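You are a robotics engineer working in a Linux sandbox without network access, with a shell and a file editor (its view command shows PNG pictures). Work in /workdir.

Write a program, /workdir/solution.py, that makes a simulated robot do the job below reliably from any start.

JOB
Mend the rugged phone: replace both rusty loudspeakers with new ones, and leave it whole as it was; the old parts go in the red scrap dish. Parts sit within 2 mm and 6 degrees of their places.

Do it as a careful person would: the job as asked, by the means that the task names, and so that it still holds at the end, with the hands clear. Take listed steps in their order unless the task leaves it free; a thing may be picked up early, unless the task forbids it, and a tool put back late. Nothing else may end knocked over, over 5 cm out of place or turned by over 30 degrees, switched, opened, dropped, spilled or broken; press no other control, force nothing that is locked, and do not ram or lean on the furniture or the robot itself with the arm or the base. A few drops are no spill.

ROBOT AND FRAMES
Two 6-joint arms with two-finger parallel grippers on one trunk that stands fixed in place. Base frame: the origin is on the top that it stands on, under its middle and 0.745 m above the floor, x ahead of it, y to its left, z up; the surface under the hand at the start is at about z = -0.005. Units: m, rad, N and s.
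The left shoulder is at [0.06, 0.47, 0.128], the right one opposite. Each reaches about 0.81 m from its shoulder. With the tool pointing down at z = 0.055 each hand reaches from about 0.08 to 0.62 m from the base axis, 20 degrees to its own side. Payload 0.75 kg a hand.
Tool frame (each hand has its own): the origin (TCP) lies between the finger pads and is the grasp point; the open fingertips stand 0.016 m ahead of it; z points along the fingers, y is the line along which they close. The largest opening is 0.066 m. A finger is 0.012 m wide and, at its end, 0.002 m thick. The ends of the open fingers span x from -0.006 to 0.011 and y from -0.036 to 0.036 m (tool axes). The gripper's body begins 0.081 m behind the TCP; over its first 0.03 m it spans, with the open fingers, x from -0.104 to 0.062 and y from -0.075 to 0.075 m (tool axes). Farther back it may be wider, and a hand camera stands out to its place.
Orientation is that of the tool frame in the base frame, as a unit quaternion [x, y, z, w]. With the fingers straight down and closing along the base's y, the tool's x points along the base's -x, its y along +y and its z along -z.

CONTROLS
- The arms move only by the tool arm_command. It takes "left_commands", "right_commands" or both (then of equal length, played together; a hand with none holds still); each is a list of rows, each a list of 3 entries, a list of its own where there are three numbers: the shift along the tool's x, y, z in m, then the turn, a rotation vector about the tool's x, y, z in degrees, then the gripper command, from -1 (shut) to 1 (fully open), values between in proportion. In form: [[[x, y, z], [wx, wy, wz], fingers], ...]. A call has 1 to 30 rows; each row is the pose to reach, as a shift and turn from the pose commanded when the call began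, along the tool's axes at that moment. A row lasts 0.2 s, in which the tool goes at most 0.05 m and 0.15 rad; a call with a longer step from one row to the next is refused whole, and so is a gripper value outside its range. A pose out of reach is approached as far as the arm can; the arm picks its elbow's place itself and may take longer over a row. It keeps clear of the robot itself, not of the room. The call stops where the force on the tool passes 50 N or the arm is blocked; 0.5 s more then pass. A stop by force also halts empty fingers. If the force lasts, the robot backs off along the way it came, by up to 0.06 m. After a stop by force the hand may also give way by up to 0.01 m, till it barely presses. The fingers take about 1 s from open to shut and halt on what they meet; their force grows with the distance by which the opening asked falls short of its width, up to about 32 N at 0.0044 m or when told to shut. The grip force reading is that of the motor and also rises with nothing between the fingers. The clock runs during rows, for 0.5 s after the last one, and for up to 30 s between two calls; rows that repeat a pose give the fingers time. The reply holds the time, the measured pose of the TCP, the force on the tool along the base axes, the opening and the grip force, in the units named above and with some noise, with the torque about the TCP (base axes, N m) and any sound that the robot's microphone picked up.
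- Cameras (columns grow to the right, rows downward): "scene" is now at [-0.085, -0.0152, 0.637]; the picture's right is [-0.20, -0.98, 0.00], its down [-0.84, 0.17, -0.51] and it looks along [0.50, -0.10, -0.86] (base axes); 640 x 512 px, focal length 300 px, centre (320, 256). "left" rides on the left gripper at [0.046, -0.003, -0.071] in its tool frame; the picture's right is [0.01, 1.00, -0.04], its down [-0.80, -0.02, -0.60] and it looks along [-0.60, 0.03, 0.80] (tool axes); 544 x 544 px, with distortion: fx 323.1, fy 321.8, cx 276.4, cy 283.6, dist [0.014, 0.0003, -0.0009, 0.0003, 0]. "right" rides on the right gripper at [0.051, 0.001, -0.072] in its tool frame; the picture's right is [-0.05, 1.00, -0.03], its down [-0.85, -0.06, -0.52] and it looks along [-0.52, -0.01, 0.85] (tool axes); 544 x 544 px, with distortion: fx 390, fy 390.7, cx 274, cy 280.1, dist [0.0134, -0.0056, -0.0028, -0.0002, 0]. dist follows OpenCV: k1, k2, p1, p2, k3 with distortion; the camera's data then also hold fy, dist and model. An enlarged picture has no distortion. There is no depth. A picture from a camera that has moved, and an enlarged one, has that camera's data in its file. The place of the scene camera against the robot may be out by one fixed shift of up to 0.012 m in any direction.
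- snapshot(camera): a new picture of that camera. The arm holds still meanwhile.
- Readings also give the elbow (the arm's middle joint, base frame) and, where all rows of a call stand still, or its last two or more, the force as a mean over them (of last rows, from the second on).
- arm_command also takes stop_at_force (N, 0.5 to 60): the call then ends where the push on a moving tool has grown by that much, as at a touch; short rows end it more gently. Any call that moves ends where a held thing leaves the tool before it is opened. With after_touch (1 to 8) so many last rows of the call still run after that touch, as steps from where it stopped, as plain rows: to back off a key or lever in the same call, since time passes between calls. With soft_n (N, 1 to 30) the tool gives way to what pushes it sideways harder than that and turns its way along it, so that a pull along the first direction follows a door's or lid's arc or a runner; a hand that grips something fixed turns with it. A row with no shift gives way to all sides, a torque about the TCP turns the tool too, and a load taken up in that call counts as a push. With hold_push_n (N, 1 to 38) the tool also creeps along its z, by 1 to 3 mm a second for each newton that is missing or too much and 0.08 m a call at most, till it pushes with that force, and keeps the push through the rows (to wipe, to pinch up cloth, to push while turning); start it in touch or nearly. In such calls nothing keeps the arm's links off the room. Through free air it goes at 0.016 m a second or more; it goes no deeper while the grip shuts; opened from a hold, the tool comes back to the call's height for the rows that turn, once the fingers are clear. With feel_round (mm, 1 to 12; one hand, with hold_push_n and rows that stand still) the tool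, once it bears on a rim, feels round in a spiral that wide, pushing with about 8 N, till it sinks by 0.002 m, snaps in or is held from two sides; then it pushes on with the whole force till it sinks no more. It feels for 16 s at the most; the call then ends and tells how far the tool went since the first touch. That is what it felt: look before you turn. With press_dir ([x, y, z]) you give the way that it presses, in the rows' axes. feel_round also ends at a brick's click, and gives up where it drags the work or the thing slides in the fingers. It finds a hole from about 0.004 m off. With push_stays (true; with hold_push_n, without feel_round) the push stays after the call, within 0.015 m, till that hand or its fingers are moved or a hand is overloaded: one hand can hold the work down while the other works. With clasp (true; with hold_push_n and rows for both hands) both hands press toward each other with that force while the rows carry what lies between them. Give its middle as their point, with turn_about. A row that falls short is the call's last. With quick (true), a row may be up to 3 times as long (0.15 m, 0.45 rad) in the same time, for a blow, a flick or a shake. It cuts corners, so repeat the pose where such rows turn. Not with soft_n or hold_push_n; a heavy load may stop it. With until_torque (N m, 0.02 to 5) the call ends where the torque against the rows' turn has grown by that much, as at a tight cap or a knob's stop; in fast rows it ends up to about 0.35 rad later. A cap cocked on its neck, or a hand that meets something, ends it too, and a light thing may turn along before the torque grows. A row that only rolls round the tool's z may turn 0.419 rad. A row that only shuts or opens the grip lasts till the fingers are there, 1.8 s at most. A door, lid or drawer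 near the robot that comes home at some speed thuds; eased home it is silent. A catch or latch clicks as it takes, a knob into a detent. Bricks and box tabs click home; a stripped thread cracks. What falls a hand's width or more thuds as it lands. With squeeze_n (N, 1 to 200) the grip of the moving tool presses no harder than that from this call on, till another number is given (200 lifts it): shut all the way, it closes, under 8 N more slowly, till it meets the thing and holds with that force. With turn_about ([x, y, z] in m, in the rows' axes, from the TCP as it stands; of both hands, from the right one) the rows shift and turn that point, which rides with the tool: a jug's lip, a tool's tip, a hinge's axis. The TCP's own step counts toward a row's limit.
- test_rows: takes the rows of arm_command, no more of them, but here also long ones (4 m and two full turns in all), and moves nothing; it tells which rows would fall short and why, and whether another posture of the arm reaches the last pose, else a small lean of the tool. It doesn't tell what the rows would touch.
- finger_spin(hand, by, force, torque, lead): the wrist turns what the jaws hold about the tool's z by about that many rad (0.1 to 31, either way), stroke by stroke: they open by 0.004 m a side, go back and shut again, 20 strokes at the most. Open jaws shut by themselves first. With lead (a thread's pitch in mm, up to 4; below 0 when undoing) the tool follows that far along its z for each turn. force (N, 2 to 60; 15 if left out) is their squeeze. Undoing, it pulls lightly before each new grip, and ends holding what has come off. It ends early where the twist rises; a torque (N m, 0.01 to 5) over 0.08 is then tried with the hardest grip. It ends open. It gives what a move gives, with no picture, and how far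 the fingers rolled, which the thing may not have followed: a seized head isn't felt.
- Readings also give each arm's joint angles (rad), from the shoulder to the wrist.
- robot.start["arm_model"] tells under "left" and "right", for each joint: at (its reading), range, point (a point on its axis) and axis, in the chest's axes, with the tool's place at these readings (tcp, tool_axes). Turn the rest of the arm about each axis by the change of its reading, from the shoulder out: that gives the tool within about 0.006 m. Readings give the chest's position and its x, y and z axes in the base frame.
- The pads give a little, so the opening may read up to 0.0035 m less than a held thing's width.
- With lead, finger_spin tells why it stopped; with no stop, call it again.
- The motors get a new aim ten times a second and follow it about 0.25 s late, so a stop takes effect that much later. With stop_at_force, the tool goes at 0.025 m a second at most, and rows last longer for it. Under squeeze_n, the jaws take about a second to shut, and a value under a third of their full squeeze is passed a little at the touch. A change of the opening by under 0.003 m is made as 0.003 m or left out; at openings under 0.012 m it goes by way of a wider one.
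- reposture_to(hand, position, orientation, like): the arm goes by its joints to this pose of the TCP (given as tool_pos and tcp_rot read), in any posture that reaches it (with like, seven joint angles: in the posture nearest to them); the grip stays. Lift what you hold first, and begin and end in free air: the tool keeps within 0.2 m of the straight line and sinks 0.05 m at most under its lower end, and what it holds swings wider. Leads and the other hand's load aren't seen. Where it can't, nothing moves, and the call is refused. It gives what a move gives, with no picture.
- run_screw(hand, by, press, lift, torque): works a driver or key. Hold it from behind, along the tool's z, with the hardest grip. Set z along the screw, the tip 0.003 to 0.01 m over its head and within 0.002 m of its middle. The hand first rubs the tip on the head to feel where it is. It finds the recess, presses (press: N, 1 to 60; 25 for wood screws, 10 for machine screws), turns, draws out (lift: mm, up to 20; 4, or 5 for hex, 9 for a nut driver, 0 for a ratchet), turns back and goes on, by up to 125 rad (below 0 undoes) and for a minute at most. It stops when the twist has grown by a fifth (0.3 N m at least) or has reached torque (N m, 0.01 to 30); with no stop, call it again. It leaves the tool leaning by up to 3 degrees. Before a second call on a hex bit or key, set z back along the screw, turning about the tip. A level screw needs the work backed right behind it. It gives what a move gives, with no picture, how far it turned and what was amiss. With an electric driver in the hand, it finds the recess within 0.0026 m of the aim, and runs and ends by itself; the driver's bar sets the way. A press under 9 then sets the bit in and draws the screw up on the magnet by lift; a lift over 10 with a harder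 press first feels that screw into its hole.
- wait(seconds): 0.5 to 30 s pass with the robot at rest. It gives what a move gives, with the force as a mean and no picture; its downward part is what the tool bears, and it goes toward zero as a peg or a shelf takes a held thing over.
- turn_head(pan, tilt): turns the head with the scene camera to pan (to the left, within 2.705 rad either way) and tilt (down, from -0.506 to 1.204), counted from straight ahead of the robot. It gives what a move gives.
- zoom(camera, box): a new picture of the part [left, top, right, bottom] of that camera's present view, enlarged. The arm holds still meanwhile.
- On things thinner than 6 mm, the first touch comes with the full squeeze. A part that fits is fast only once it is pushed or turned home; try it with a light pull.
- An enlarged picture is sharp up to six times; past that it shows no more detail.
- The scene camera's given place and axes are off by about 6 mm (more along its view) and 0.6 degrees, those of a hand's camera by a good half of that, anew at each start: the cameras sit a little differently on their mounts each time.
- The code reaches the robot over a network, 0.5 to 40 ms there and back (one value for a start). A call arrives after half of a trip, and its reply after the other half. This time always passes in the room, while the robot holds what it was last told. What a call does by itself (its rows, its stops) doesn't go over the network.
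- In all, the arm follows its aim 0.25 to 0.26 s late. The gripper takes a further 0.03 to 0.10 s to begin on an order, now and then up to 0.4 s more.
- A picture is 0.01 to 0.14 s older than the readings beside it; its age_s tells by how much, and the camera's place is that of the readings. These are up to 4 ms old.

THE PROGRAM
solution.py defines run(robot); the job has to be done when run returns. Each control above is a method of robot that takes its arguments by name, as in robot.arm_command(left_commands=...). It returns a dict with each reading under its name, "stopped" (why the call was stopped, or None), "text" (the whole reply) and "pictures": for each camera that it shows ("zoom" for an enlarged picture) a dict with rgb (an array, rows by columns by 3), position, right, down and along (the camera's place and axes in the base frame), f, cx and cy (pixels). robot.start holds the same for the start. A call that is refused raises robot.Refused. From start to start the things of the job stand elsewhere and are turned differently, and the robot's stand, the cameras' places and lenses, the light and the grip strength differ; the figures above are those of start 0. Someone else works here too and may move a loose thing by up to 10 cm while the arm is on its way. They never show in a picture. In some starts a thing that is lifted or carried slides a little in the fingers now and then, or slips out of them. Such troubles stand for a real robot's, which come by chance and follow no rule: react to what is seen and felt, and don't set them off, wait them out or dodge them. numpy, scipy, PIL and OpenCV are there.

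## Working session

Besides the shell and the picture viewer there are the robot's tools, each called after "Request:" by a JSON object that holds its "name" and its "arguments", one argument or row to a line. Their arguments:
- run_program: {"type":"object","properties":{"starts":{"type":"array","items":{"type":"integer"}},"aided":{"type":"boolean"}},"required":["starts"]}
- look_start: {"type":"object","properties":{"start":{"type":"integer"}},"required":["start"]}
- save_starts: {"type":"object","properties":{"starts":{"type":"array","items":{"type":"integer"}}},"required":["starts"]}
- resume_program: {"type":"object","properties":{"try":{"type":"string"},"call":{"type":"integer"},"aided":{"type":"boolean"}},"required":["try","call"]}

Start 0 reads:
t: 0.0
left_tool_pos: [0.3123, 0.1677, 0.2797]
left_tcp_rot: [0.002, 1.0, 0.009, -0.007]
left_ft_force: [0.0, 0.5, 0.2]
left_moment: [-0.06, 0.0, 0.01]
left_width: 0.0661
left_finger_force: 0.1
left_joint angles: [0.876, 0.155, 0.0, 1.201, 0.0, 1.808, 0.871]
left_elbow: [0.1271, 0.3891, 0.4149]
right_tool_pos: [0.3371, -0.0973, 0.2148]
right_tcp_rot: [-0.005, 1.0, -0.01, -0.008]
right_ft_force: [-0.1, 0.3, 1.1]
right_moment: [-0.01, 0.01, 0.02]
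right_width: 0.0661
right_finger_force: 0.0
right_joint angles: [0.932, 0.398, 0.0, 1.063, 0.002, 1.705, 0.92]
right_elbow: [0.1619, -0.3329, 0.382]
chest position: [-0.0, -0.0, 0.1281]
chest axes: [[1.0, 0.0, 0.0], [0.0, 1.0, 0.0], [0.0, 0.0, 1.0]]
head pan, tilt: [-0.201, 1.035]
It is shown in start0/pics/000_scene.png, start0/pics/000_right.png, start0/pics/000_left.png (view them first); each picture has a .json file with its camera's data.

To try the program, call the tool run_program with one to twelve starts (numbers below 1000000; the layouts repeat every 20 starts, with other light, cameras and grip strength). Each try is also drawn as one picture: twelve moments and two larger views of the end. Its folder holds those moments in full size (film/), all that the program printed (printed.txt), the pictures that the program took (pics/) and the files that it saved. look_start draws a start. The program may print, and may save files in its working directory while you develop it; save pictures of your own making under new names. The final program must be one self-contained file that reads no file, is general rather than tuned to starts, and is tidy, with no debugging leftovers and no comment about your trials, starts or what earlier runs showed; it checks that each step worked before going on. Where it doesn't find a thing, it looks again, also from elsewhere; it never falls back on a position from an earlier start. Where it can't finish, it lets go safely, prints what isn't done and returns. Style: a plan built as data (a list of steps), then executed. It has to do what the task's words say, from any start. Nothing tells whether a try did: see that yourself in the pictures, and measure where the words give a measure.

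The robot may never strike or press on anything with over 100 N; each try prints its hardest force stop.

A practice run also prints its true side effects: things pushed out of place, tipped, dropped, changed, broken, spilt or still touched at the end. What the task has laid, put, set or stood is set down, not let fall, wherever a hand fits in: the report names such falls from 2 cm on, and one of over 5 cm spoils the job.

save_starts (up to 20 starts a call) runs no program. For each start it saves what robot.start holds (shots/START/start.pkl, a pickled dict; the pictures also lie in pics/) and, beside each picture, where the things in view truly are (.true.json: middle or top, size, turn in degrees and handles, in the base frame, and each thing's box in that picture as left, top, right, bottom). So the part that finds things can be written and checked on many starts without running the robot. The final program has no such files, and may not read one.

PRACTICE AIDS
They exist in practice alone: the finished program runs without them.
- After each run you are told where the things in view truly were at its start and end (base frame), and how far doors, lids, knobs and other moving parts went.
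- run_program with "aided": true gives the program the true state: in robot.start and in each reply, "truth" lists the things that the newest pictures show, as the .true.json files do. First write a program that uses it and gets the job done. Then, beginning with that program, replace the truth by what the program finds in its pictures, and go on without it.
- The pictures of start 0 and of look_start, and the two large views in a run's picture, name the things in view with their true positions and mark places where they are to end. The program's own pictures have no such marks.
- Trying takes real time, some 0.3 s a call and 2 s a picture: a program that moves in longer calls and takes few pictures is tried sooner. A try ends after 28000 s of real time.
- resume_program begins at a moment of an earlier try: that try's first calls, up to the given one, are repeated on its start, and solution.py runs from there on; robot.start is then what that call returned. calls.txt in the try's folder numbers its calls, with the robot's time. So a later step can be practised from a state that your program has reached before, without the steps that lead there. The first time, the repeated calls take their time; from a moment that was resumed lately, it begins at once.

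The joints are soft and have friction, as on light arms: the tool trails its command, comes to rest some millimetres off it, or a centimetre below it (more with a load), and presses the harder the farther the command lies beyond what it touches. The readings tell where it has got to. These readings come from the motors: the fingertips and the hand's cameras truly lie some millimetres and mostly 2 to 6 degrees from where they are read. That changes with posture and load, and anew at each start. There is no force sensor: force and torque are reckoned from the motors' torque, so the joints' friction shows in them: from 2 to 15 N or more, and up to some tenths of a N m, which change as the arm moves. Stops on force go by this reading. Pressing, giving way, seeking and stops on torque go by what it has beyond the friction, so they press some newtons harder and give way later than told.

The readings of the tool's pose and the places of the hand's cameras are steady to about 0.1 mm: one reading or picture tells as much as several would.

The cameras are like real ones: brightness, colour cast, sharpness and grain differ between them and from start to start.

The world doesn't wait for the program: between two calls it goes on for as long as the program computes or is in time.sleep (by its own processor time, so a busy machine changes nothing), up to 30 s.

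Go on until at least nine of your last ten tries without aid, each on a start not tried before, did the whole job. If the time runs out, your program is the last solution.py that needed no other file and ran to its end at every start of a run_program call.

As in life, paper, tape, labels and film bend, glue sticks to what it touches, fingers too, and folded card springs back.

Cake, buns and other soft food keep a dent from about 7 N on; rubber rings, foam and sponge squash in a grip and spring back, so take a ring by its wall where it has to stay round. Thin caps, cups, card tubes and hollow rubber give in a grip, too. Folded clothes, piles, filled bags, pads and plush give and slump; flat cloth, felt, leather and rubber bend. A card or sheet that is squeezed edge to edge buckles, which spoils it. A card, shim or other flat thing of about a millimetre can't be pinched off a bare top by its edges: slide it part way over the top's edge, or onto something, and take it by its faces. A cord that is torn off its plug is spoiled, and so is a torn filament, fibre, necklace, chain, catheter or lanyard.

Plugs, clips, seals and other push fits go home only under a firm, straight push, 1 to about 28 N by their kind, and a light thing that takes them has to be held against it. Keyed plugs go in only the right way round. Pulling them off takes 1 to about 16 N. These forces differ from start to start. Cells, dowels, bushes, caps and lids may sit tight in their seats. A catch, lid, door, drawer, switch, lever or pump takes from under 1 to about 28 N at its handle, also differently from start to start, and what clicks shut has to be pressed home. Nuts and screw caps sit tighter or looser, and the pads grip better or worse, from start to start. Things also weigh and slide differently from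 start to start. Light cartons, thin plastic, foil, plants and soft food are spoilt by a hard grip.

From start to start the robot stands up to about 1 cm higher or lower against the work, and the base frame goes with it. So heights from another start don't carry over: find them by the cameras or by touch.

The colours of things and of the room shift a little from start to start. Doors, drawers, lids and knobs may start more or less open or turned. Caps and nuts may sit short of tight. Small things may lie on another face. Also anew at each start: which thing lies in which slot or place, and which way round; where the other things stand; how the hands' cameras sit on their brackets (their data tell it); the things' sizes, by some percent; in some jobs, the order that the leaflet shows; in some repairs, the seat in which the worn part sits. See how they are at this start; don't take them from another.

```bash
cd /workdir; ls -laR . | head -50; cat start0/pics/*.json; nproc; free -g
```

```text
.:
total 16
drwxr-xr-x  4 agent agent 4096 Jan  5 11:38 .
drwxr-xr-x 22 root  root  4096 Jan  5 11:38 ..
drwxr-xr-x  2 agent agent 4096 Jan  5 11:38 pics
drwxr-xr-x  3 agent agent 4096 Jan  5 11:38 start0

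./pics:
total 8
drwxr-xr-x 2 agent agent 4096 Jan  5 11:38 .
drwxr-xr-x 4 agent agent 4096 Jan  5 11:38 ..

./start0:
total 12
drwxr-xr-x 3 agent agent 4096 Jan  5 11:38 .
drwxr-xr-x 4 agent agent 4096 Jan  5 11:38 ..
drwxr-xr-x 2 agent agent 4096 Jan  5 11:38 pics

./start0/pics:
total 1320
drwxr-xr-x 2 agent agent   4096 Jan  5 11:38 .
drwxr-xr-x 3 agent agent   4096 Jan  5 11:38 ..
-rw-r--r-- 1 agent agent    274 Jan  1  1970 000_left.json
-rw-r--r-- 1 agent agent 390504 Jan  1  1970 000_left.png
-rw-r--r-- 1 agent agent    277 Jan  1  1970 000_right.json
-rw-r--r-- 1 agent agent 405781 Jan  1  1970 000_right.png
-rw-r--r-- 1 agent agent    194 Jan  1  1970 000_scene.json
-rw-r--r-- 1 agent agent 524491 Jan  1  1970 000_scene.png
{"position": [0.2671, 0.1643, 0.3529], "right": [-0.0025, 0.9985, 0.0546], "down": [0.8103, -0.03, 0.5851], "along": [0.5859, 0.0457, -0.8091], "f": 323.1, "cx": 276.4, "cy": 283.6, "fy": 321.8, "dist": [0.014, 0.0003, -0.0009, 0.0003, 0], "model": "radial", "age_s": 0.083}{"position": [0.2873, -0.0963, 0.2875], "right": [0.0429, 0.999, 0.0069], "down": [0.8593, -0.0404, 0.51], "along": [0.5098, -0.0159, -0.8601], "f": 390.0, "cx": 274.0, "cy": 280.1, "fy": 390.7, "dist": [0.0134, -0.0056, -0.0028, -0.0002, 0], "model": "radial", "age_s": 0.071}{"position": [-0.085, -0.0152, 0.637], "right": [-0.1993, -0.9799, 0.0], "down": [-0.8428, 0.1714, -0.5103], "along": [0.5, -0.1017, -0.86], "f": 300.0, "cx": 320.0, "cy": 256.0, "age_s": 0.068}2
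               total        used        free      shared  buff/cache   available
Mem:               3           0           3           0           0           3
Swap:              0           0           0
```

View /workdir/start0/pics/000_scene.png

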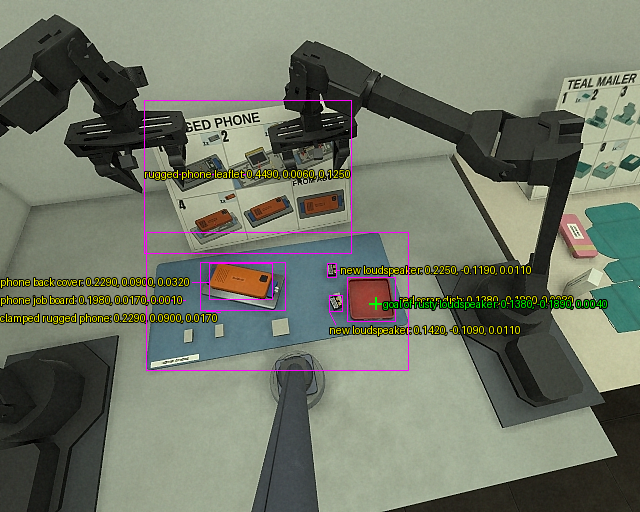

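View /workdir/start0/pics/000_right.png

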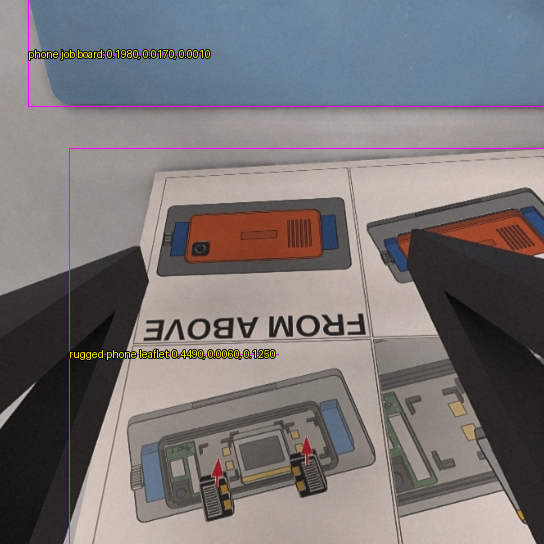

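View /workdir/start0/pics/000_left.png

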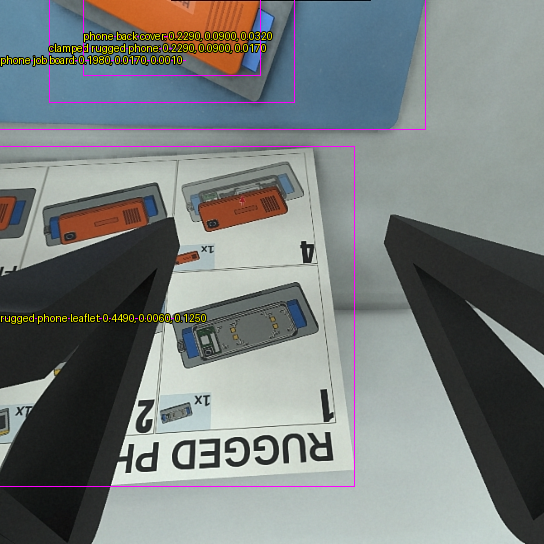

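Request:
{"name": "save_starts", "arguments": {
  "starts": [0,1,2,3,4,5,6,7,8,9]
}}

```text
shots/0: start.pkl, pics/000_scene.true.json, pics/000_right.true.json, pics/000_left.true.json
shots/1: start.pkl, pics/000_scene.true.json, pics/000_right.true.json, pics/000_left.true.json
shots/2: start.pkl, pics/000_scene.true.json, pics/000_right.true.json, pics/000_left.true.json
shots/3: start.pkl, pics/000_scene.true.json, pics/000_right.true.json, pics/000_left.true.json
shots/4: start.pkl, pics/000_scene.true.json, pics/000_right.true.json, pics/000_left.true.json
shots/5: start.pkl, pics/000_scene.true.json, pics/000_right.true.json, pics/000_left.true.json
shots/6: start.pkl, pics/000_scene.true.json, pics/000_right.true.json, pics/000_left.true.json
shots/7: start.pkl, pics/000_scene.true.json, pics/000_right.true.json, pics/000_left.true.json
shots/8: start.pkl, pics/000_scene.true.json, pics/000_right.true.json, pics/000_left.true.json
shots/9: start.pkl, pics/000_scene.true.json, pics/000_right.true.json, pics/000_left.true.json
```

Request:
{"name": "look_start", "arguments": {
  "start": 1
}}

```text
t: 0.0
left_tool_pos: [0.3327, 0.1157, 0.2181]
left_tcp_rot: [0.004, 1.0, 0.01, -0.007]
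left_ft_force: [0.5, -0.5, -0.6]
left_moment: [0.05, 0.03, 0.01]
left_width: 0.0659
left_finger_force: 0.1
left_joint angles: [0.915, 0.328, 0.0, 1.161, 0.0, 1.677, 0.908]
left_elbow: [0.153, 0.3489, 0.3931]
right_tool_pos: [0.3139, -0.1606, 0.2679]
right_tcp_rot: [-0.003, 1.0, -0.009, -0.008]
right_ft_force: [-0.3, 0.6, 0.0]
right_moment: [-0.01, 0.03, -0.01]
right_width: 0.0659
right_finger_force: 0.1
right_joint angles: [0.883, 0.171, 0.0, 1.218, 0.002, 1.775, 0.876]
right_elbow: [0.1299, -0.3851, 0.4138]
chest position: [-0.0001, 0.0, 0.1279]
chest axes: [[1.0, 0.0, 0.0], [0.0, 1.0, 0.0], [0.0, 0.0, 1.0]]
head pan, tilt: [-0.122, 0.819]
pictures: runs/002_start1/pics/000_scene.png, runs/002_start1/pics/000_right.png, runs/002_start1/pics/000_left.png
```

Request:
{"name": "save_starts", "arguments": {
  "starts": [10,11,12,13,14,15,16,17,18,19]
}}

```text
shots/10: start.pkl, pics/000_scene.true.json, pics/000_right.true.json, pics/000_left.true.json
shots/11: start.pkl, pics/000_scene.true.json, pics/000_right.true.json, pics/000_left.true.json
shots/12: start.pkl, pics/000_scene.true.json, pics/000_right.true.json, pics/000_left.true.json
shots/13: start.pkl, pics/000_scene.true.json, pics/000_right.true.json, pics/000_left.true.json
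shots/14: start.pkl, pics/000_scene.true.json, pics/000_right.true.json, pics/000_left.true.json
shots/15: start.pkl, pics/000_scene.true.json, pics/000_right.true.json, pics/000_left.true.json
shots/16: start.pkl, pics/000_scene.true.json, pics/000_right.true.json, pics/000_left.true.json
shots/17: start.pkl, pics/000_scene.true.json, pics/000_right.true.json, pics/000_left.true.json
shots/18: start.pkl, pics/000_scene.true.json, pics/000_right.true.json, pics/000_left.true.json
shots/19: start.pkl, pics/000_scene.true.json, pics/000_right.true.json, pics/000_left.true.json
```

```bash
cd /workdir; cat shots/0/pics/000_scene.true.json; echo; cat shots/1/pics/000_scene.true.json; echo; python3 -c "
import pickle
d=pickle.load(open('shots/0/start.pkl','rb'))
for k,v in d.items():
    if k!='pictures': print(k,':',v)
for k,v in d['pictures'].items(): print(k,{a:(b if a!='rgb' else b.shape) for a,b in v.items()})
"; python3 -V; python3 -c "import cv2,scipy,numpy;print(cv2.__version__,scipy.__version__,numpy.__version__)"; pip list 2>/dev/null
```

```text
{"time_s": 0.0, "things": [{"name": "clamped rugged phone", "centre": [0.229, 0.09, 0.017], "size": [0.177, 0.084, 0.032], "yaw": -114.0, "tilt": 0, "foot_top_z": [0.001, 0.033], "box": [200, 262, 285, 310]}, {"name": "new loudspeaker", "centre": [0.225, -0.119, 0.011], "size": [0.02, 0.03, 0.008], "yaw": -96.0, "tilt": 0, "foot_top_z": [0.007, 0.016], "box": [327, 263, 336, 277]}, {"name": "new loudspeaker", "centre": [0.142, -0.109, 0.011], "size": [0.02, 0.03, 0.008], "yaw": -79.0, "tilt": 0, "foot_top_z": [0.007, 0.016], "box": [329, 295, 342, 311]}, {"name": "phone back cover", "centre": [0.229, 0.09, 0.032], "size": [0.129, 0.058, 0.012], "yaw": -114.0, "tilt": 0, "foot_top_z": [0.026, 0.038], "box": [209, 263, 272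, 299]}, {"name": "red scrap dish", "top": [0.138, -0.189, 0.004], "size": [0.089, 0.089], "yaw": -99.0}, {"name": "rugged phone leaflet", "centre": [0.449, 0.006, 0.125], "size": [0.413, 0.189, 0.261], "yaw": -88.0, "tilt": 0, "foot_top_z": [-0.005, 0.256], "box": [144, 100, 351, 253]}, {"name": "phone job board", "centre": [0.198, 0.017, 0.001], "size": [0.558, 0.249, 0.013], "yaw": -91.0, "tilt": 0, "foot_top_z": [-0.005, 0.007], "box": [146, 232, 408, 370]}, {"name": "red scrap dish", "centre": [0.138, -0.189, 0.008], "size": [0.097, 0.097, 0.015], "yaw": -99.0, "tilt": 0, "foot_top_z": [0.001, 0.016], "box": [347, 277, 395, 321]}]}
{"time_s": 0.0, "things": [{"name": "clamped rugged phone", "centre": [0.352, 0.022, 0.02], "size": [0.171, 0.082, 0.031], "yaw": -104.0, "tilt": 0, "foot_top_z": [0.004, 0.035], "box": [259, 287, 323, 318]}, {"name": "new loudspeaker", "centre": [0.355, -0.095, 0.016], "size": [0.019, 0.029, 0.008], "yaw": 85.0, "tilt": 0, "foot_top_z": [0.012, 0.02], "box": [328, 291, 336, 301]}, {"name": "new loudspeaker", "centre": [0.278, -0.096, 0.016], "size": [0.019, 0.029, 0.008], "yaw": 94.0, "tilt": 0, "foot_top_z": [0.012, 0.02], "box": [332, 314, 341, 326]}, {"name": "phone back cover", "centre": [0.352, 0.022, 0.035], "size": [0.124, 0.056, 0.012], "yaw": -104.0, "tilt": 0, "foot_top_z": [0.029, 0.04], "box": [267, 286, 314, 309]}, {"name": "red scrap dish", "top": [0.288, -0.189, 0.008], "size": [0.088, 0.088], "yaw": -52.0}, {"name": "phone job board", "centre": [0.322, 0.05, 0.005], "size": [0.602, 0.269, 0.014], "yaw": -90.0, "tilt": 0, "foot_top_z": [-0.002, 0.012], "box": [157, 267, 401, 378]}, {"name": "red scrap dish", "centre": [0.288, -0.189, 0.012], "size": [0.095, 0.095, 0.015], "yaw": -52.0, "tilt": 0, "foot_top_z": [0.004, 0.02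], "box": [346, 293, 393, 337]}, {"name": "rugged phone leaflet", "centre": [0.579, 0.036, 0.124], "size": [0.4, 0.183, 0.252], "yaw": -87.0, "tilt": 0, "foot_top_z": [-0.002, 0.25], "box": [211, 170, 347, 277]}]}
stopped : None
text : t: 0.0
left_tool_pos: [0.3123, 0.1677, 0.2797]
left_tcp_rot: [0.002, 1.0, 0.009, -0.007]
left_ft_force: [0.0, 0.5, 0.2]
left_moment: [-0.06, 0.0, 0.01]
left_width: 0.0661
left_finger_force: 0.1
left_joint angles: [0.876, 0.155, 0.0, 1.201, 0.0, 1.808, 0.871]
left_elbow: [0.1271, 0.3891, 0.4149]
right_tool_pos: [0.3371, -0.0973, 0.2148]
right_tcp_rot: [-0.005, 1.0, -0.01, -0.008]
right_ft_force: [-0.1, 0.3, 1.1]
right_moment: [-0.01, 0.01, 0.02]
right_width: 0.0661
right_finger_force: 0.0
right_joint angles: [0.932, 0.398, 0.0, 1.063, 0.002, 1.705, 0.92]
right_elbow: [0.1619, -0.3329, 0.382]
chest position: [-0.0, -0.0, 0.1281]
chest axes: [[1.0, 0.0, 0.0], [0.0, 1.0, 0.0], [0.0, 0.0, 1.0]]
head pan, tilt: [-0.201, 1.035]
t : 0.0
left_tool_pos : [0.3123, 0.1677, 0.2797]
left_tcp_rot : [0.002, 1.0, 0.009, -0.007]
left_ft_force : [0.0, 0.5, 0.2]
left_moment : [-0.06, 0.0, 0.01]
left_width : 0.0661
left_finger_force : 0.1
left_joint angles : [0.876, 0.155, 0.0, 1.201, 0.0, 1.808, 0.871]
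left_elbow : [0.1271, 0.3891, 0.4149]
right_tool_pos : [0.3371, -0.0973, 0.2148]
right_tcp_rot : [-0.005, 1.0, -0.01, -0.008]
right_ft_force : [-0.1, 0.3, 1.1]
right_moment : [-0.01, 0.01, 0.02]
right_width : 0.0661
right_finger_force : 0.0
right_joint angles : [0.932, 0.398, 0.0, 1.063, 0.002, 1.705, 0.92]
right_elbow : [0.1619, -0.3329, 0.382]
chest position : [-0.0, -0.0, 0.1281]
chest axes : [[1.0, 0.0, 0.0], [0.0, 1.0, 0.0], [0.0, 0.0, 1.0]]
head pan, tilt : [-0.201, 1.035]
arm_model : {'left': {'at': [0.87563, 0.15481, 0.0, 1.20061, 0.0, 1.80886, 0.87109], 'range': [[-3.05433, 3.05433], [-1.81514, 1.22173], [0.0, 0.0], [0.03491, 3.10669], [-3.05433, 3.05433], [-1.8326, 2.19911], [-3.05433, 3.05433]], 'point': [[0.06, 0.47, -0.048], [0.06, 0.47, 0.0], [0.06, 0.47, 0.0], [0.1273, 0.3893, 0.2873], [0.2525, 0.2393, 0.33], [0.315, 0.1642, 0.3514], [0.3135, 0.1661, 0.2467]], 'axis': [[0.0, 0.0, -1.0], [0.7679, 0.6405, 0.0], [0.0, 0.0, 0.0], [0.7679, 0.6405, 0.0], [-0.6257, 0.7502, -0.2137], [0.7679, 0.6405, -0.0001], [0.0146, -0.0174, 0.9997]], 'slides': [False, False, False, False, False, False, False], 'tcp': [0.3122, 0.1677, 0.1517], 'tool_axes': [[-0.9999, 0.0037, 0.0138], [0.0039, 0.9998, 0.0173], [-0.0138, 0.0174, -0.9998]]}, 'right': {'at': [0.93131, 0.39794, 0.0, 1.06256, 0.00105, 1.70588, 0.92049], 'range': [[-3.05433, 3.05433], [-1.81514, 1.22173], [0.0, 0.0], [0.03491, 3.10669], [-3.05433, 3.05433], [-1.8326, 2.19911], [-3.05433, 3.05433]], 'point': [[0.06, -0.47, -0.048], [0.06, -0.47, 0.0], [0.06, -0.47, 0.0], [0.1621, -0.3327, 0.2535], [0.2808, -0.1732, 0.2756], [0.3401, -0.0934, 0.2866], [0.3385, -0.0954, 0.1819]], 'axis': [[0.0, 0.0, 1.0], [-0.8024, 0.5968, 0.0], [0.0, 0.0, 0.0], [-0.8024, 0.5968, 0.0], [0.5932, 0.7975, 0.1101], [-0.8024, 0.5967, 0.001],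 [-0.0155, -0.0192, -0.9997]], 'slides': [False, False, False, False, False, False, False], 'tcp': [0.3371, -0.0973, 0.0869], 'tool_axes': [[-0.9998, -0.0099, 0.0149], [-0.0102, 0.9998, -0.019], [-0.0147, -0.0192, -0.9997]]}}
scene {'position': array([-0.085 , -0.0152,  0.637 ]), 'right': array([-0.1993, -0.9799,  0.    ]), 'down': array([-0.8428,  0.1714, -0.5103]), 'along': array([ 0.5   , -0.1017, -0.86  ]), 'f': 300.0, 'cx': 320.0, 'cy': 256.0, 'age_s': 0.068, 'rgb': (512, 640, 3)}
right {'position': array([ 0.2873, -0.0963,  0.2875]), 'right': array([0.0429, 0.999 , 0.0069]), 'down': array([ 0.8593, -0.0404,  0.51  ]), 'along': array([ 0.5098, -0.0159, -0.8601]), 'f': 390.0, 'cx': 274.0, 'cy': 280.1, 'fy': 390.7, 'dist': array([ 0.0134, -0.0056, -0.0028, -0.0002,  0.    ]), 'model': 'radial', 'age_s': 0.071, 'rgb': (544, 544, 3)}
left {'position': array([0.2671, 0.1643, 0.3529]), 'right': array([-0.0025,  0.9985,  0.0546]), 'down': array([ 0.8103, -0.03  ,  0.5851]), 'along': array([ 0.5859,  0.0457, -0.8091]), 'f': 323.1, 'cx': 276.4, 'cy': 283.6, 'fy': 321.8, 'dist': array([ 0.014 ,  0.0003, -0.0009,  0.0003,  0.    ]), 'model': 'radial', 'age_s': 0.083, 'rgb': (544, 544, 3)}
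Python 3.13.15
4.12.0 1.16.1 2.3.5
```

```bash
cd /workdir; mkdir -p tmp; python3 -c "
import pickle,json,numpy as np
from PIL import Image
for k in range(2):
  ims=[]
  for s in range(10*k,10*k+10):
    d=pickle.load(open(f'shots/{s}/start.pkl','rb'))
    ims.append(d['pictures']['scene']['rgb'][130:430,80:560])
    t=json.load(open(f'shots/{s}/pics/000_scene.true.json'))
    print(s, d['pictures']['scene']['position'],d['head pan, tilt'],d['pictures']['scene']['f'],d['pictures']['left']['f'],d['pictures']['right']['f'], d['left_tool_pos'],d['right_tool_pos'])
    for th in t['things']:
        if 'centre' in th: print('   ',th['name'],th['centre'],th['size'],th['yaw'],th['foot_top_z'])
  ims+= [ims[0]*0]*2
  Image.fromarray(np.vstack([np.hstack(ims[i*3:i*3+3]) for i in range(4)])).save(f'tmp/all{k}.png')
"
```

```text
0 [-0.085  -0.0152  0.637 ] [-0.201, 1.035] 300.0 323.1 390.0 [0.3123, 0.1677, 0.2797] [0.3371, -0.0973, 0.2148]
    clamped rugged phone [0.229, 0.09, 0.017] [0.177, 0.084, 0.032] -114.0 [0.001, 0.033]
    new loudspeaker [0.225, -0.119, 0.011] [0.02, 0.03, 0.008] -96.0 [0.007, 0.016]
    new loudspeaker [0.142, -0.109, 0.011] [0.02, 0.03, 0.008] -79.0 [0.007, 0.016]
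    phone back cover [0.229, 0.09, 0.032] [0.129, 0.058, 0.012] -114.0 [0.026, 0.038]
    rugged phone leaflet [0.449, 0.006, 0.125] [0.413, 0.189, 0.261] -88.0 [-0.005, 0.256]
    phone job board [0.198, 0.017, 0.001] [0.558, 0.249, 0.013] -91.0 [-0.005, 0.007]
    red scrap dish [0.138, -0.189, 0.008] [0.097, 0.097, 0.015] -99.0 [0.001, 0.016]
1 [-0.0688 -0.0112  0.6553] [-0.122, 0.819] 261.1 383.1 397.0 [0.3327, 0.1157, 0.2181] [0.3139, -0.1606, 0.2679]
    clamped rugged phone [0.352, 0.022, 0.02] [0.171, 0.082, 0.031] -104.0 [0.004, 0.035]
    new loudspeaker [0.355, -0.095, 0.016] [0.019, 0.029, 0.008] 85.0 [0.012, 0.02]
    new loudspeaker [0.278, -0.096, 0.016] [0.019, 0.029, 0.008] 94.0 [0.012, 0.02]
    phone back cover [0.352, 0.022, 0.035] [0.124, 0.056, 0.012] -104.0 [0.029, 0.04]
    phone job board [0.322, 0.05, 0.005] [0.602, 0.269, 0.014] -90.0 [-0.002, 0.012]
    red scrap dish [0.288, -0.189, 0.012] [0.095, 0.095, 0.015] -52.0 [0.004, 0.02]
    rugged phone leaflet [0.579, 0.036, 0.124] [0.4, 0.183, 0.252] -87.0 [-0.002, 0.25]
2 [-0.0935 -0.007   0.6287] [-0.105, 1.15] 250.6 354.2 388.5 [0.318, 0.1543, 0.2219] [0.3421, -0.0781, 0.2206]
    clamped rugged phone [0.25, 0.103, 0.022] [0.187, 0.089, 0.034] -88.0 [0.006, 0.039]
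    new loudspeaker [0.319, -0.108, 0.017] [0.021, 0.032, 0.008] -86.0 [0.012, 0.021]
    new loudspeaker [0.25, -0.119, 0.017] [0.021, 0.032, 0.008] -77.0 [0.012, 0.021]
    phone back cover [0.25, 0.103, 0.038] [0.136, 0.061, 0.013] -88.0 [0.032, 0.045]
    phone job board [0.269, 0.018, 0.006] [0.549, 0.245, 0.013] -81.0 [0.0, 0.012]
    red scrap dish [0.303, -0.205, 0.013] [0.089, 0.089, 0.016] 104.0 [0.006, 0.021]
    rugged phone leaflet [0.521, 0.105, 0.122] [0.388, 0.178, 0.245] -81.0 [0.0, 0.245]
3 [-0.0734 -0.0038  0.648 ] [-0.045, 0.901] 302.2 360.7 362.6 [0.422, 0.3565, 0.218] [0.2809, -0.0564, 0.2373]
    clamped rugged phone [0.259, 0.112, 0.018] [0.166, 0.079, 0.03] -71.0 [0.003, 0.033]
    new loudspeaker [0.288, -0.026, 0.013] [0.019, 0.028, 0.008] -81.0 [0.01, 0.017]
    new loudspeaker [0.221, -0.043, 0.013] [0.019, 0.028, 0.008] -72.0 [0.01, 0.017]
    phone back cover [0.259, 0.112, 0.032] [0.121, 0.055, 0.011] -71.0 [0.026, 0.038]
    red scrap dish [0.269, -0.135, 0.011] [0.095, 0.095, 0.016] -124.0 [0.003, 0.019]
    phone job board [0.228, 0.093, 0.003] [0.539, 0.241, 0.013] -76.0 [-0.003, 0.01]
    rugged phone leaflet [0.492, 0.094, 0.121] [0.393, 0.18, 0.248] -82.0 [-0.003, 0.245]
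4 [-0.0886  0.0034  0.6325] [0.047, 1.096] 249.0 380.2 395.6 [0.3011, 0.1861, 0.2537] [0.2745, -0.0864, 0.2643]
    clamped rugged phone [0.305, 0.106, 0.023] [0.189, 0.09, 0.034] -105.0 [0.006, 0.04]
    new loudspeaker [0.282, -0.094, 0.018] [0.022, 0.032, 0.009] -102.0 [0.013, 0.022]
    new loudspeaker [0.204, -0.08, 0.018] [0.022, 0.032, 0.009] 94.0 [0.013, 0.022]
    phone back cover [0.305, 0.106, 0.039] [0.138, 0.062, 0.013] -105.0 [0.033, 0.046]
    red scrap dish [0.282, -0.206, 0.014] [0.091, 0.091, 0.016] 88.0 [0.006, 0.022]
    phone job board [0.268, 0.052, 0.006] [0.597, 0.267, 0.014] -97.0 [-0.001, 0.013]
    rugged phone leaflet [0.519, 0.045, 0.125] [0.396, 0.182, 0.25] -98.0 [-0.001, 0.25]
5 [-0.081  -0.0095  0.64  ] [-0.119, 0.997] 267.4 341.7 384.1 [0.334, 0.1111, 0.2162] [0.3039, -0.1801, 0.2482]
    clamped rugged phone [0.344, 0.058, 0.018] [0.179, 0.085, 0.033] -109.0 [0.001, 0.034]
    new loudspeaker [0.275, -0.153, 0.012] [0.02, 0.031, 0.008] -111.0 [0.008, 0.016]
    new loudspeaker [0.207, -0.133, 0.012] [0.02, 0.031, 0.008] -102.0 [0.008, 0.016]
    phone back cover [0.344, 0.058, 0.033] [0.13, 0.059, 0.012] -109.0 [0.027, 0.039]
    rugged phone leaflet [0.479, -0.221, 0.122] [0.402, 0.184, 0.254] -105.0 [-0.005, 0.249]
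    phone job board [0.284, -0.015, 0.002] [0.557, 0.249, 0.013] -106.0 [-0.005, 0.008]
    red scrap dish [0.181, -0.2, 0.01] [0.097, 0.097, 0.016] -100.0 [0.001, 0.018]
6 [-0.0874  0.0102  0.6341] [0.14, 1.075] 257.5 366.4 386.1 [0.3466, 0.233, 0.2188] [0.3444, -0.0673, 0.2173]
    clamped rugged phone [0.266, 0.159, 0.019] [0.17, 0.081, 0.031] -86.0 [0.003, 0.034]
    new loudspeaker [0.291, -0.11, 0.014] [0.019, 0.029, 0.008] -86.0 [0.01, 0.018]
    new loudspeaker [0.215, -0.127, 0.014] [0.019, 0.029, 0.008] 172.0 [0.01, 0.018]
    phone back cover [0.266, 0.159, 0.034] [0.124, 0.056, 0.012] -86.0 [0.028, 0.039]
    rugged phone leaflet [0.514, 0.113, 0.127] [0.411, 0.188, 0.259] -82.0 [-0.003, 0.257]
    red scrap dish [0.289, -0.197, 0.011] [0.096, 0.096, 0.015] 104.0 [0.003, 0.018]
    phone job board [0.239, 0.019, 0.004] [0.563, 0.252, 0.013] -81.0 [-0.003, 0.011]
7 [-0.084   0.0046  0.6366] [0.061, 1.04] 332.7 394.2 317.4 [0.3155, 0.1609, 0.2616] [0.2675, -0.1049, 0.2187]
    clamped rugged phone [0.357, 0.058, 0.019] [0.17, 0.081, 0.031] -98.0 [0.004, 0.035]
    new loudspeaker [0.342, -0.122, 0.015] [0.019, 0.029, 0.008] 92.0 [0.011, 0.019]
    new loudspeaker [0.267, -0.126, 0.015] [0.019, 0.029, 0.008] 97.0 [0.011, 0.019]
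    phone back cover [0.357, 0.058, 0.034] [0.124, 0.056, 0.012] -98.0 [0.028, 0.04]
    red scrap dish [0.32, -0.227, 0.012] [0.097, 0.097, 0.016] 178.0 [0.004, 0.019]
    phone job board [0.303, 0.017, 0.004] [0.586, 0.261, 0.014] -87.0 [-0.003, 0.011]
    rugged phone leaflet [0.563, 0.072, 0.125] [0.405, 0.186, 0.256] -84.0 [-0.003, 0.253]
8 [-0.0903 -0.0021  0.631 ] [-0.03, 1.117] 245.5 367.9 328.7 [0.3211, 0.1478, 0.2203] [0.3292, -0.1228, 0.2201]
    clamped rugged phone [0.273, 0.105, 0.021] [0.176, 0.084, 0.032] -99.0 [0.005, 0.037]
    new loudspeaker [0.207, -0.123, 0.016] [0.02, 0.03, 0.008] -109.0 [0.012, 0.02]
    new loudspeaker [0.138, -0.105, 0.016] [0.02, 0.03, 0.008] -100.0 [0.012, 0.02]
    phone back cover [0.273, 0.105, 0.036] [0.128, 0.058, 0.012] -99.0 [0.03, 0.042]
    rugged phone leaflet [0.455, -0.052, 0.125] [0.397, 0.182, 0.251] -99.0 [-0.001, 0.25]
    red scrap dish [0.176, -0.195, 0.013] [0.095, 0.095, 0.015] -119.0 [0.005, 0.02]
    phone job board [0.21, 0.014, 0.006] [0.552, 0.247, 0.013] -104.0 [-0.001, 0.012]
9 [-0.0876  0.0097  0.6338] [0.133, 1.079] 322.2 361.0 372.2 [0.3668, 0.287, 0.2545] [0.3459, -0.0629, 0.2122]
    clamped rugged phone [0.257, 0.134, 0.014] [0.178, 0.085, 0.032] -89.0 [-0.002, 0.03]
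    new loudspeaker [0.271, -0.061, 0.009] [0.02, 0.03, 0.008] -87.0 [0.005, 0.013]
    new loudspeaker [0.205, -0.071, 0.009] [0.02, 0.03, 0.008] -78.0 [0.005, 0.013]
    phone back cover [0.257, 0.134, 0.03] [0.129, 0.059, 0.012] -89.0 [0.023, 0.036]
    red scrap dish [0.31, -0.14, 0.006] [0.098, 0.098, 0.016] -70.0 [-0.002, 0.014]
    rugged phone leaflet [0.496, 0.068, 0.124] [0.415, 0.19, 0.262] -89.0 [-0.007, 0.255]
    phone job board [0.225, 0.06, -0.001] [0.524, 0.234, 0.012] -82.0 [-0.007, 0.005]
10 [-0.0924  0.0055  0.6295] [0.082, 1.14] 303.9 391.9 340.2 [0.4176, 0.3247, 0.2201] [0.3356, -0.1027, 0.218]
    clamped rugged phone [0.319, 0.15, 0.021] [0.186, 0.089, 0.034] -116.0 [0.004, 0.038]
    new loudspeaker [0.346, -0.078, 0.015] [0.021, 0.032, 0.008] -85.0 [0.011, 0.019]
    new loudspeaker [0.272, -0.09, 0.015] [0.021, 0.032, 0.008] -76.0 [0.011, 0.019]
    phone back cover [0.319, 0.15, 0.037] [0.135, 0.061, 0.013] -116.0 [0.03, 0.043]
    red scrap dish [0.294, -0.214, 0.011] [0.097, 0.097, 0.015] 68.0 [0.004, 0.019]
    phone job board [0.292, 0.055, 0.004] [0.582, 0.26, 0.014] -80.0 [-0.002, 0.011]
    rugged phone leaflet [0.561, 0.061, 0.13] [0.419, 0.192, 0.265] -86.0 [-0.002, 0.262]
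11 [-0.0657 -0.0136  0.6606] [-0.143, 0.763] 289.2 338.1 360.0 [0.3451, 0.068, 0.2178] [0.3388, -0.2451, 0.2404]
    clamped rugged phone [0.395, -0.007, 0.02] [0.178, 0.085, 0.032] -74.0 [0.004, 0.036]
    new loudspeaker [0.351, -0.137, 0.015] [0.02, 0.03, 0.008] -100.0 [0.011, 0.019]
    new loudspeaker [0.277, -0.13, 0.015] [0.02, 0.03, 0.008] -91.0 [0.011, 0.019]
    phone back cover [0.395, -0.007, 0.036] [0.13, 0.059, 0.012] -74.0 [0.029, 0.042]
    phone job board [0.332, 0.006, 0.004] [0.583, 0.26, 0.014] -95.0 [-0.002, 0.011]
    red scrap dish [0.319, -0.207, 0.012] [0.09, 0.09, 0.015] 159.0 [0.004, 0.019]
    rugged phone leaflet [0.609, -0.081, 0.129] [0.417, 0.191, 0.263] -96.0 [-0.002, 0.261]
12 [-0.0807  0.0083  0.6401] [0.105, 0.995] 285.3 391.2 355.9 [0.2744, 0.0909, 0.2747] [0.3017, -0.1836, 0.2441]
    clamped rugged phone [0.349, 0.028, 0.014] [0.185, 0.088, 0.034] -110.0 [-0.003, 0.03]
    new loudspeaker [0.298, -0.109, 0.008] [0.021, 0.032, 0.008] 174.0 [0.003, 0.012]
    new loudspeaker [0.242, -0.092, 0.008] [0.021, 0.032, 0.008] -82.0 [0.003, 0.012]
    phone back cover [0.349, 0.028, 0.029] [0.135, 0.061, 0.013] -110.0 [0.023, 0.036]
    red scrap dish [0.275, -0.182, 0.004] [0.093, 0.093, 0.015] 86.0 [-0.003, 0.012]
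    phone job board [0.291, 0.023, -0.003] [0.521, 0.233, 0.012] -94.0 [-0.009, 0.003]
    rugged phone leaflet [0.556, 0.03, 0.122] [0.413, 0.189, 0.261] -98.0 [-0.009, 0.252]
13 [-0.0877 -0.0131  0.6341] [-0.178, 1.073] 277.1 394.3 379.7 [0.3203, 0.2699, 0.2515] [0.2833, -0.0395, 0.2399]
    clamped rugged phone [0.292, 0.141, 0.014] [0.174, 0.083, 0.032] -53.0 [-0.002, 0.03]
    new loudspeaker [0.293, -0.046, 0.009] [0.02, 0.03, 0.008] -103.0 [0.005, 0.013]
    new loudspeaker [0.22, -0.036, 0.009] [0.02, 0.03, 0.008] -94.0 [0.005, 0.013]
    phone back cover [0.292, 0.141, 0.029] [0.127, 0.057, 0.012] -53.0 [0.023, 0.035]
    red scrap dish [0.233, -0.128, 0.007] [0.091, 0.091, 0.016] -162.0 [-0.002, 0.015]
    phone job board [0.281, 0.095, -0.001] [0.575, 0.257, 0.013] -98.0 [-0.008, 0.005]
    rugged phone leaflet [0.526, -0.041, 0.118] [0.399, 0.183, 0.252] -102.0 [-0.008, 0.244]
14 [-0.0789 -0.0202  0.6444] [-0.244, 0.942] 247.6 334.7 388.3 [0.3323, 0.1176, 0.2127] [0.3098, -0.1694, 0.2557]
    clamped rugged phone [0.348, 0.007, 0.014] [0.176, 0.084, 0.032] -89.0 [-0.002, 0.03]
    new loudspeaker [0.346, -0.113, 0.009] [0.02, 0.03, 0.008] -86.0 [0.005, 0.013]
    new loudspeaker [0.276, -0.124, 0.009] [0.02, 0.03, 0.008] -77.0 [0.005, 0.013]
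    phone back cover [0.348, 0.007, 0.029] [0.128, 0.058, 0.012] -89.0 [0.023, 0.035]
    phone job board [0.297, 0.014, -0.002] [0.551, 0.246, 0.013] -81.0 [-0.008, 0.005]
    red scrap dish [0.297, -0.222, 0.006] [0.091, 0.091, 0.016] 37.0 [-0.002, 0.014]
    rugged phone leaflet [0.551, 0.027, 0.117] [0.395, 0.181, 0.25] -87.0 [-0.008, 0.242]
15 [-0.0976  0.001   0.6256] [0.017, 1.201] 291.3 340.4 337.6 [0.3764, 0.3455, 0.2365] [0.3431, -0.0708, 0.2118]
    clamped rugged phone [0.238, 0.164, 0.014] [0.166, 0.079, 0.03] -106.0 [-0.001, 0.029]
    new loudspeaker [0.28, -0.091, 0.01] [0.019, 0.028, 0.008] 91.0 [0.007, 0.014]
    new loudspeaker [0.205, -0.099, 0.01] [0.019, 0.028, 0.008] 100.0 [0.007, 0.014]
    phone back cover [0.238, 0.164, 0.029] [0.121, 0.055, 0.011] -106.0 [0.023, 0.034]
    phone job board [0.234, 0.045, 0.0] [0.582, 0.26, 0.014] -84.0 [-0.007, 0.007]
    rugged phone leaflet [0.483, 0.113, 0.116] [0.39, 0.179, 0.247] -84.0 [-0.007, 0.24]
    red scrap dish [0.2, -0.204, 0.007] [0.095, 0.095, 0.015] 47.0 [-0.001, 0.015]
16 [-0.0812  0.0027  0.6392] [0.033, 1.007] 256.0 400.5 379.2 [0.3628, 0.2068, 0.2208] [0.3205, -0.1464, 0.2489]
    clamped rugged phone [0.356, 0.076, 0.021] [0.171, 0.082, 0.031] -84.0 [0.005, 0.036]
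    new loudspeaker [0.342, -0.064, 0.016] [0.019, 0.029, 0.008] -86.0 [0.012, 0.02]
    new loudspeaker [0.276, -0.074, 0.016] [0.019, 0.029, 0.008] -77.0 [0.012, 0.02]
    phone back cover [0.356, 0.076, 0.036] [0.124, 0.056, 0.012] -84.0 [0.03, 0.041]
    red scrap dish [0.316, -0.167, 0.013] [0.091, 0.091, 0.016] 116.0 [0.005, 0.021]
    phone job board [0.295, 0.056, 0.006] [0.522, 0.233, 0.012] -81.0 [0.0, 0.012]
    rugged phone leaflet [0.582, 0.061, 0.125] [0.395, 0.181, 0.249] -90.0 [0.0, 0.249]
17 [-0.0903 -0.0011  0.631 ] [-0.016, 1.117] 300.0 401.1 313.4 [0.3317, 0.1209, 0.2462] [0.2712, -0.0952, 0.268]
    clamped rugged phone [0.284, 0.069, 0.018] [0.171, 0.082, 0.031] -75.0 [0.002, 0.033]
    new loudspeaker [0.273, -0.14, 0.013] [0.019, 0.029, 0.008] 83.0 [0.009, 0.017]
    new loudspeaker [0.197, -0.138, 0.013] [0.019, 0.029, 0.008] 92.0 [0.009, 0.017]
    phone back cover [0.284, 0.069, 0.032] [0.125, 0.056, 0.012] -75.0 [0.026, 0.038]
    phone job board [0.245, 0.004, 0.003] [0.595, 0.266, 0.014] -92.0 [-0.004, 0.009]
    rugged phone leaflet [0.497, -0.081, 0.118] [0.388, 0.178, 0.245] -94.0 [-0.004, 0.241]
    red scrap dish [0.123, -0.111, 0.009] [0.09, 0.09, 0.015] 88.0 [0.002, 0.017]
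18 [-0.0811  0.0008  0.6393] [0.009, 1.005] 276.0 408.8 386.4 [0.3152, 0.159, 0.2199] [0.3337, -0.1089, 0.2196]
    clamped rugged phone [0.294, 0.124, 0.021] [0.182, 0.087, 0.033] -99.0 [0.005, 0.038]
    new loudspeaker [0.295, -0.105, 0.016] [0.021, 0.031, 0.008] -99.0 [0.012, 0.021]
    new loudspeaker [0.218, -0.1, 0.016] [0.021, 0.031, 0.008] -90.0 [0.012, 0.021]
    phone back cover [0.294, 0.124, 0.037] [0.133, 0.06, 0.012] -99.0 [0.031, 0.043]
    red scrap dish [0.3, -0.212, 0.013] [0.089, 0.089, 0.016] 176.0 [0.005, 0.02]
    phone job board [0.273, 0.042, 0.005] [0.6, 0.268, 0.014] -94.0 [-0.002, 0.012]
    rugged phone leaflet [0.544, 0.138, 0.121] [0.389, 0.179, 0.246] -99.0 [-0.002, 0.244]
19 [-7.540e-02  4.000e-04  6.456e-01] [0.005, 0.929] 246.8 414.8 391.7 [0.3666, 0.2, 0.2125] [0.3333, -0.1123, 0.2485]
    clamped rugged phone [0.346, 0.094, 0.013] [0.165, 0.079, 0.03] -93.0 [-0.002, 0.028]
    new loudspeaker [0.377, -0.065, 0.008] [0.019, 0.028, 0.008] -81.0 [0.005, 0.012]
    new loudspeaker [0.307, -0.077, 0.008] [0.019, 0.028, 0.008] 104.0 [0.005, 0.012]
    phone back cover [0.346, 0.094, 0.027] [0.12, 0.054, 0.011] -93.0 [0.021, 0.033]
    rugged phone leaflet [0.559, 0.157, 0.117] [0.395, 0.181, 0.25] -79.0 [-0.008, 0.242]
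    red scrap dish [0.413, -0.147, 0.005] [0.096, 0.096, 0.015] -160.0 [-0.002, 0.013]
    phone job board [0.324, 0.062, -0.002] [0.555, 0.248, 0.013] -80.0 [-0.008, 0.005]
```

View /workdir/tmp/all0.png

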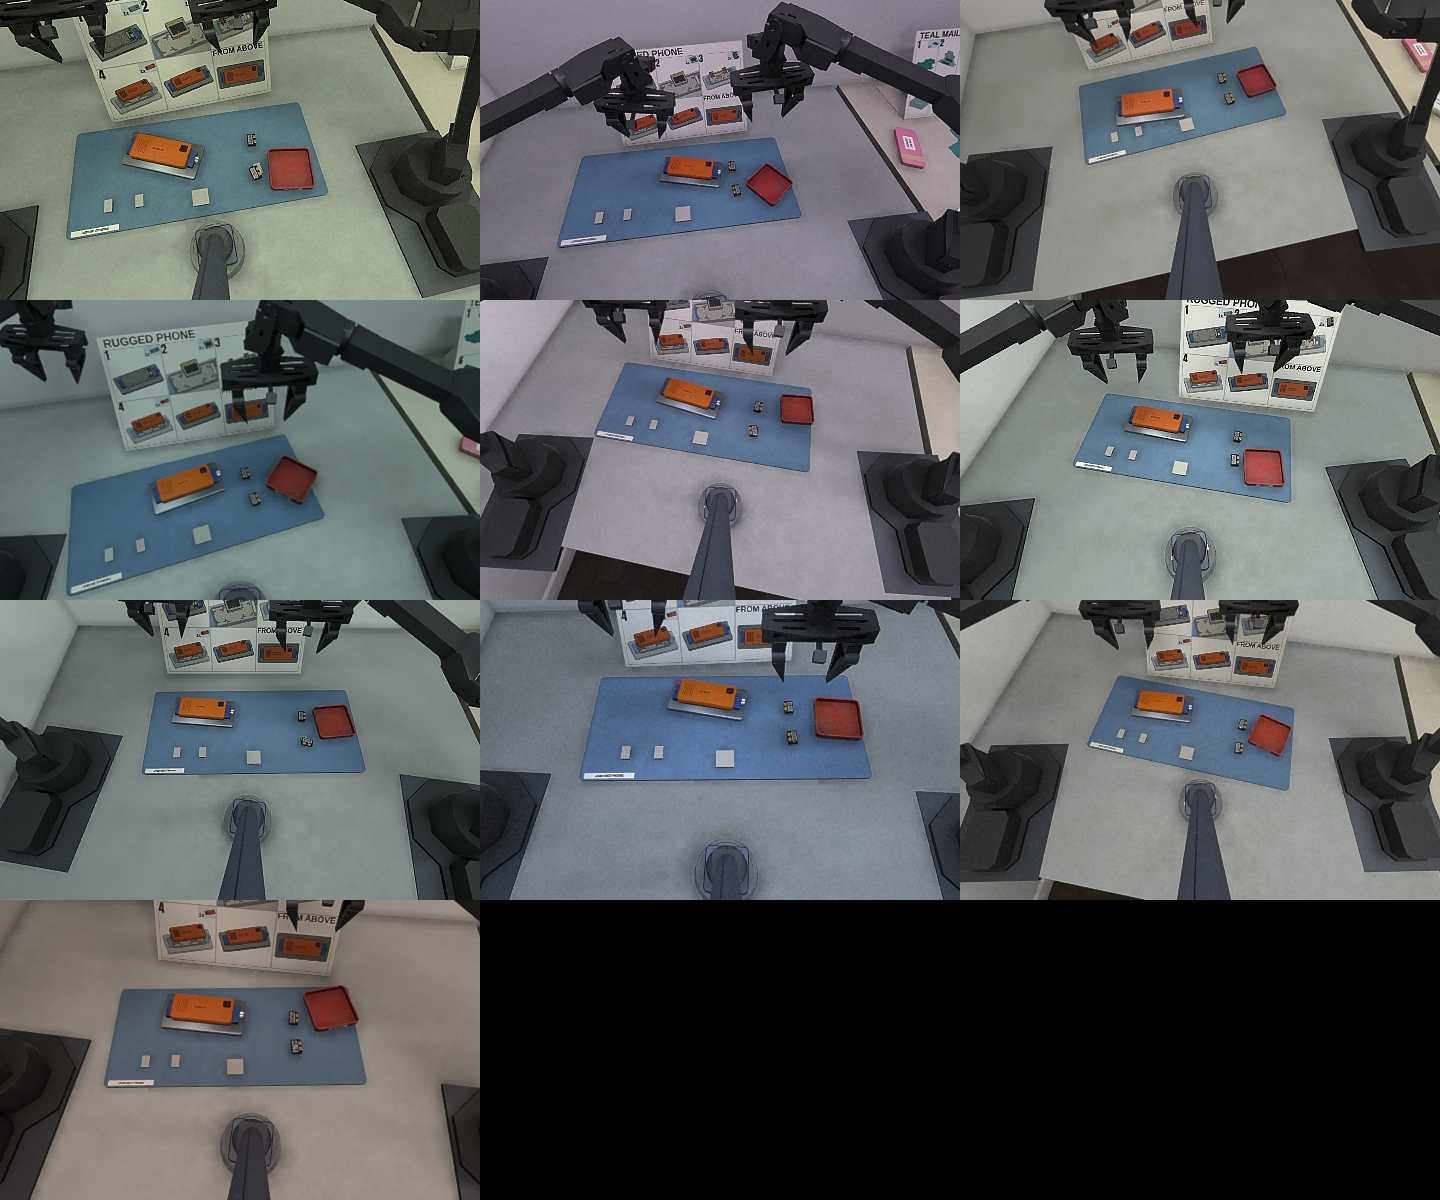

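```bash
cd /workdir; cat > solution.py <<'EOF'
import numpy as np, pickle
from scipy.spatial.transform import Rotation as Rot

def proj(c,p):
    d=np.array(p)-c['position']
    z=d@c['along']
    return np.array([c['cx']+c['f']*(d@c['right'])/z, c['cy']+c['f']*(d@c['down'])/z])

def run(robot):
    s=robot.start
    print([a for a in dir(robot) if not a.startswith('_')])
    print(s['truth'])
    n=8
    r=robot.arm_command(left_commands=[[[0.02*(i+1)/n,0.2*(i+1)/n,0],[0,0,0],1] for i in range(n)],
        right_commands=[[[0.02*(i+1)/n,-0.25*(i+1)/n,-0.05*(i+1)/n],[0,0,0],1] for i in range(n)])
    print(r['text']); print(r.keys(), r['pictures'].keys())
    for box in ([140,95,360,260],[145,120,235,200],[210,110,295,195],[275,100,355,185],[170,190,250,255],[230,185,305,250],[285,175,355,240],
                [195,245,290,325],[310,255,355,290],[312,285,358,320],[170,300,300,360],[335,270,405,330]):
        r=robot.zoom(camera='scene',box=box)
        print(r['text'], {k:(v if k!='rgb' else v.shape) for k,v in r['pictures']['zoom'].items()})
EOF
```

```text
(no output)
```

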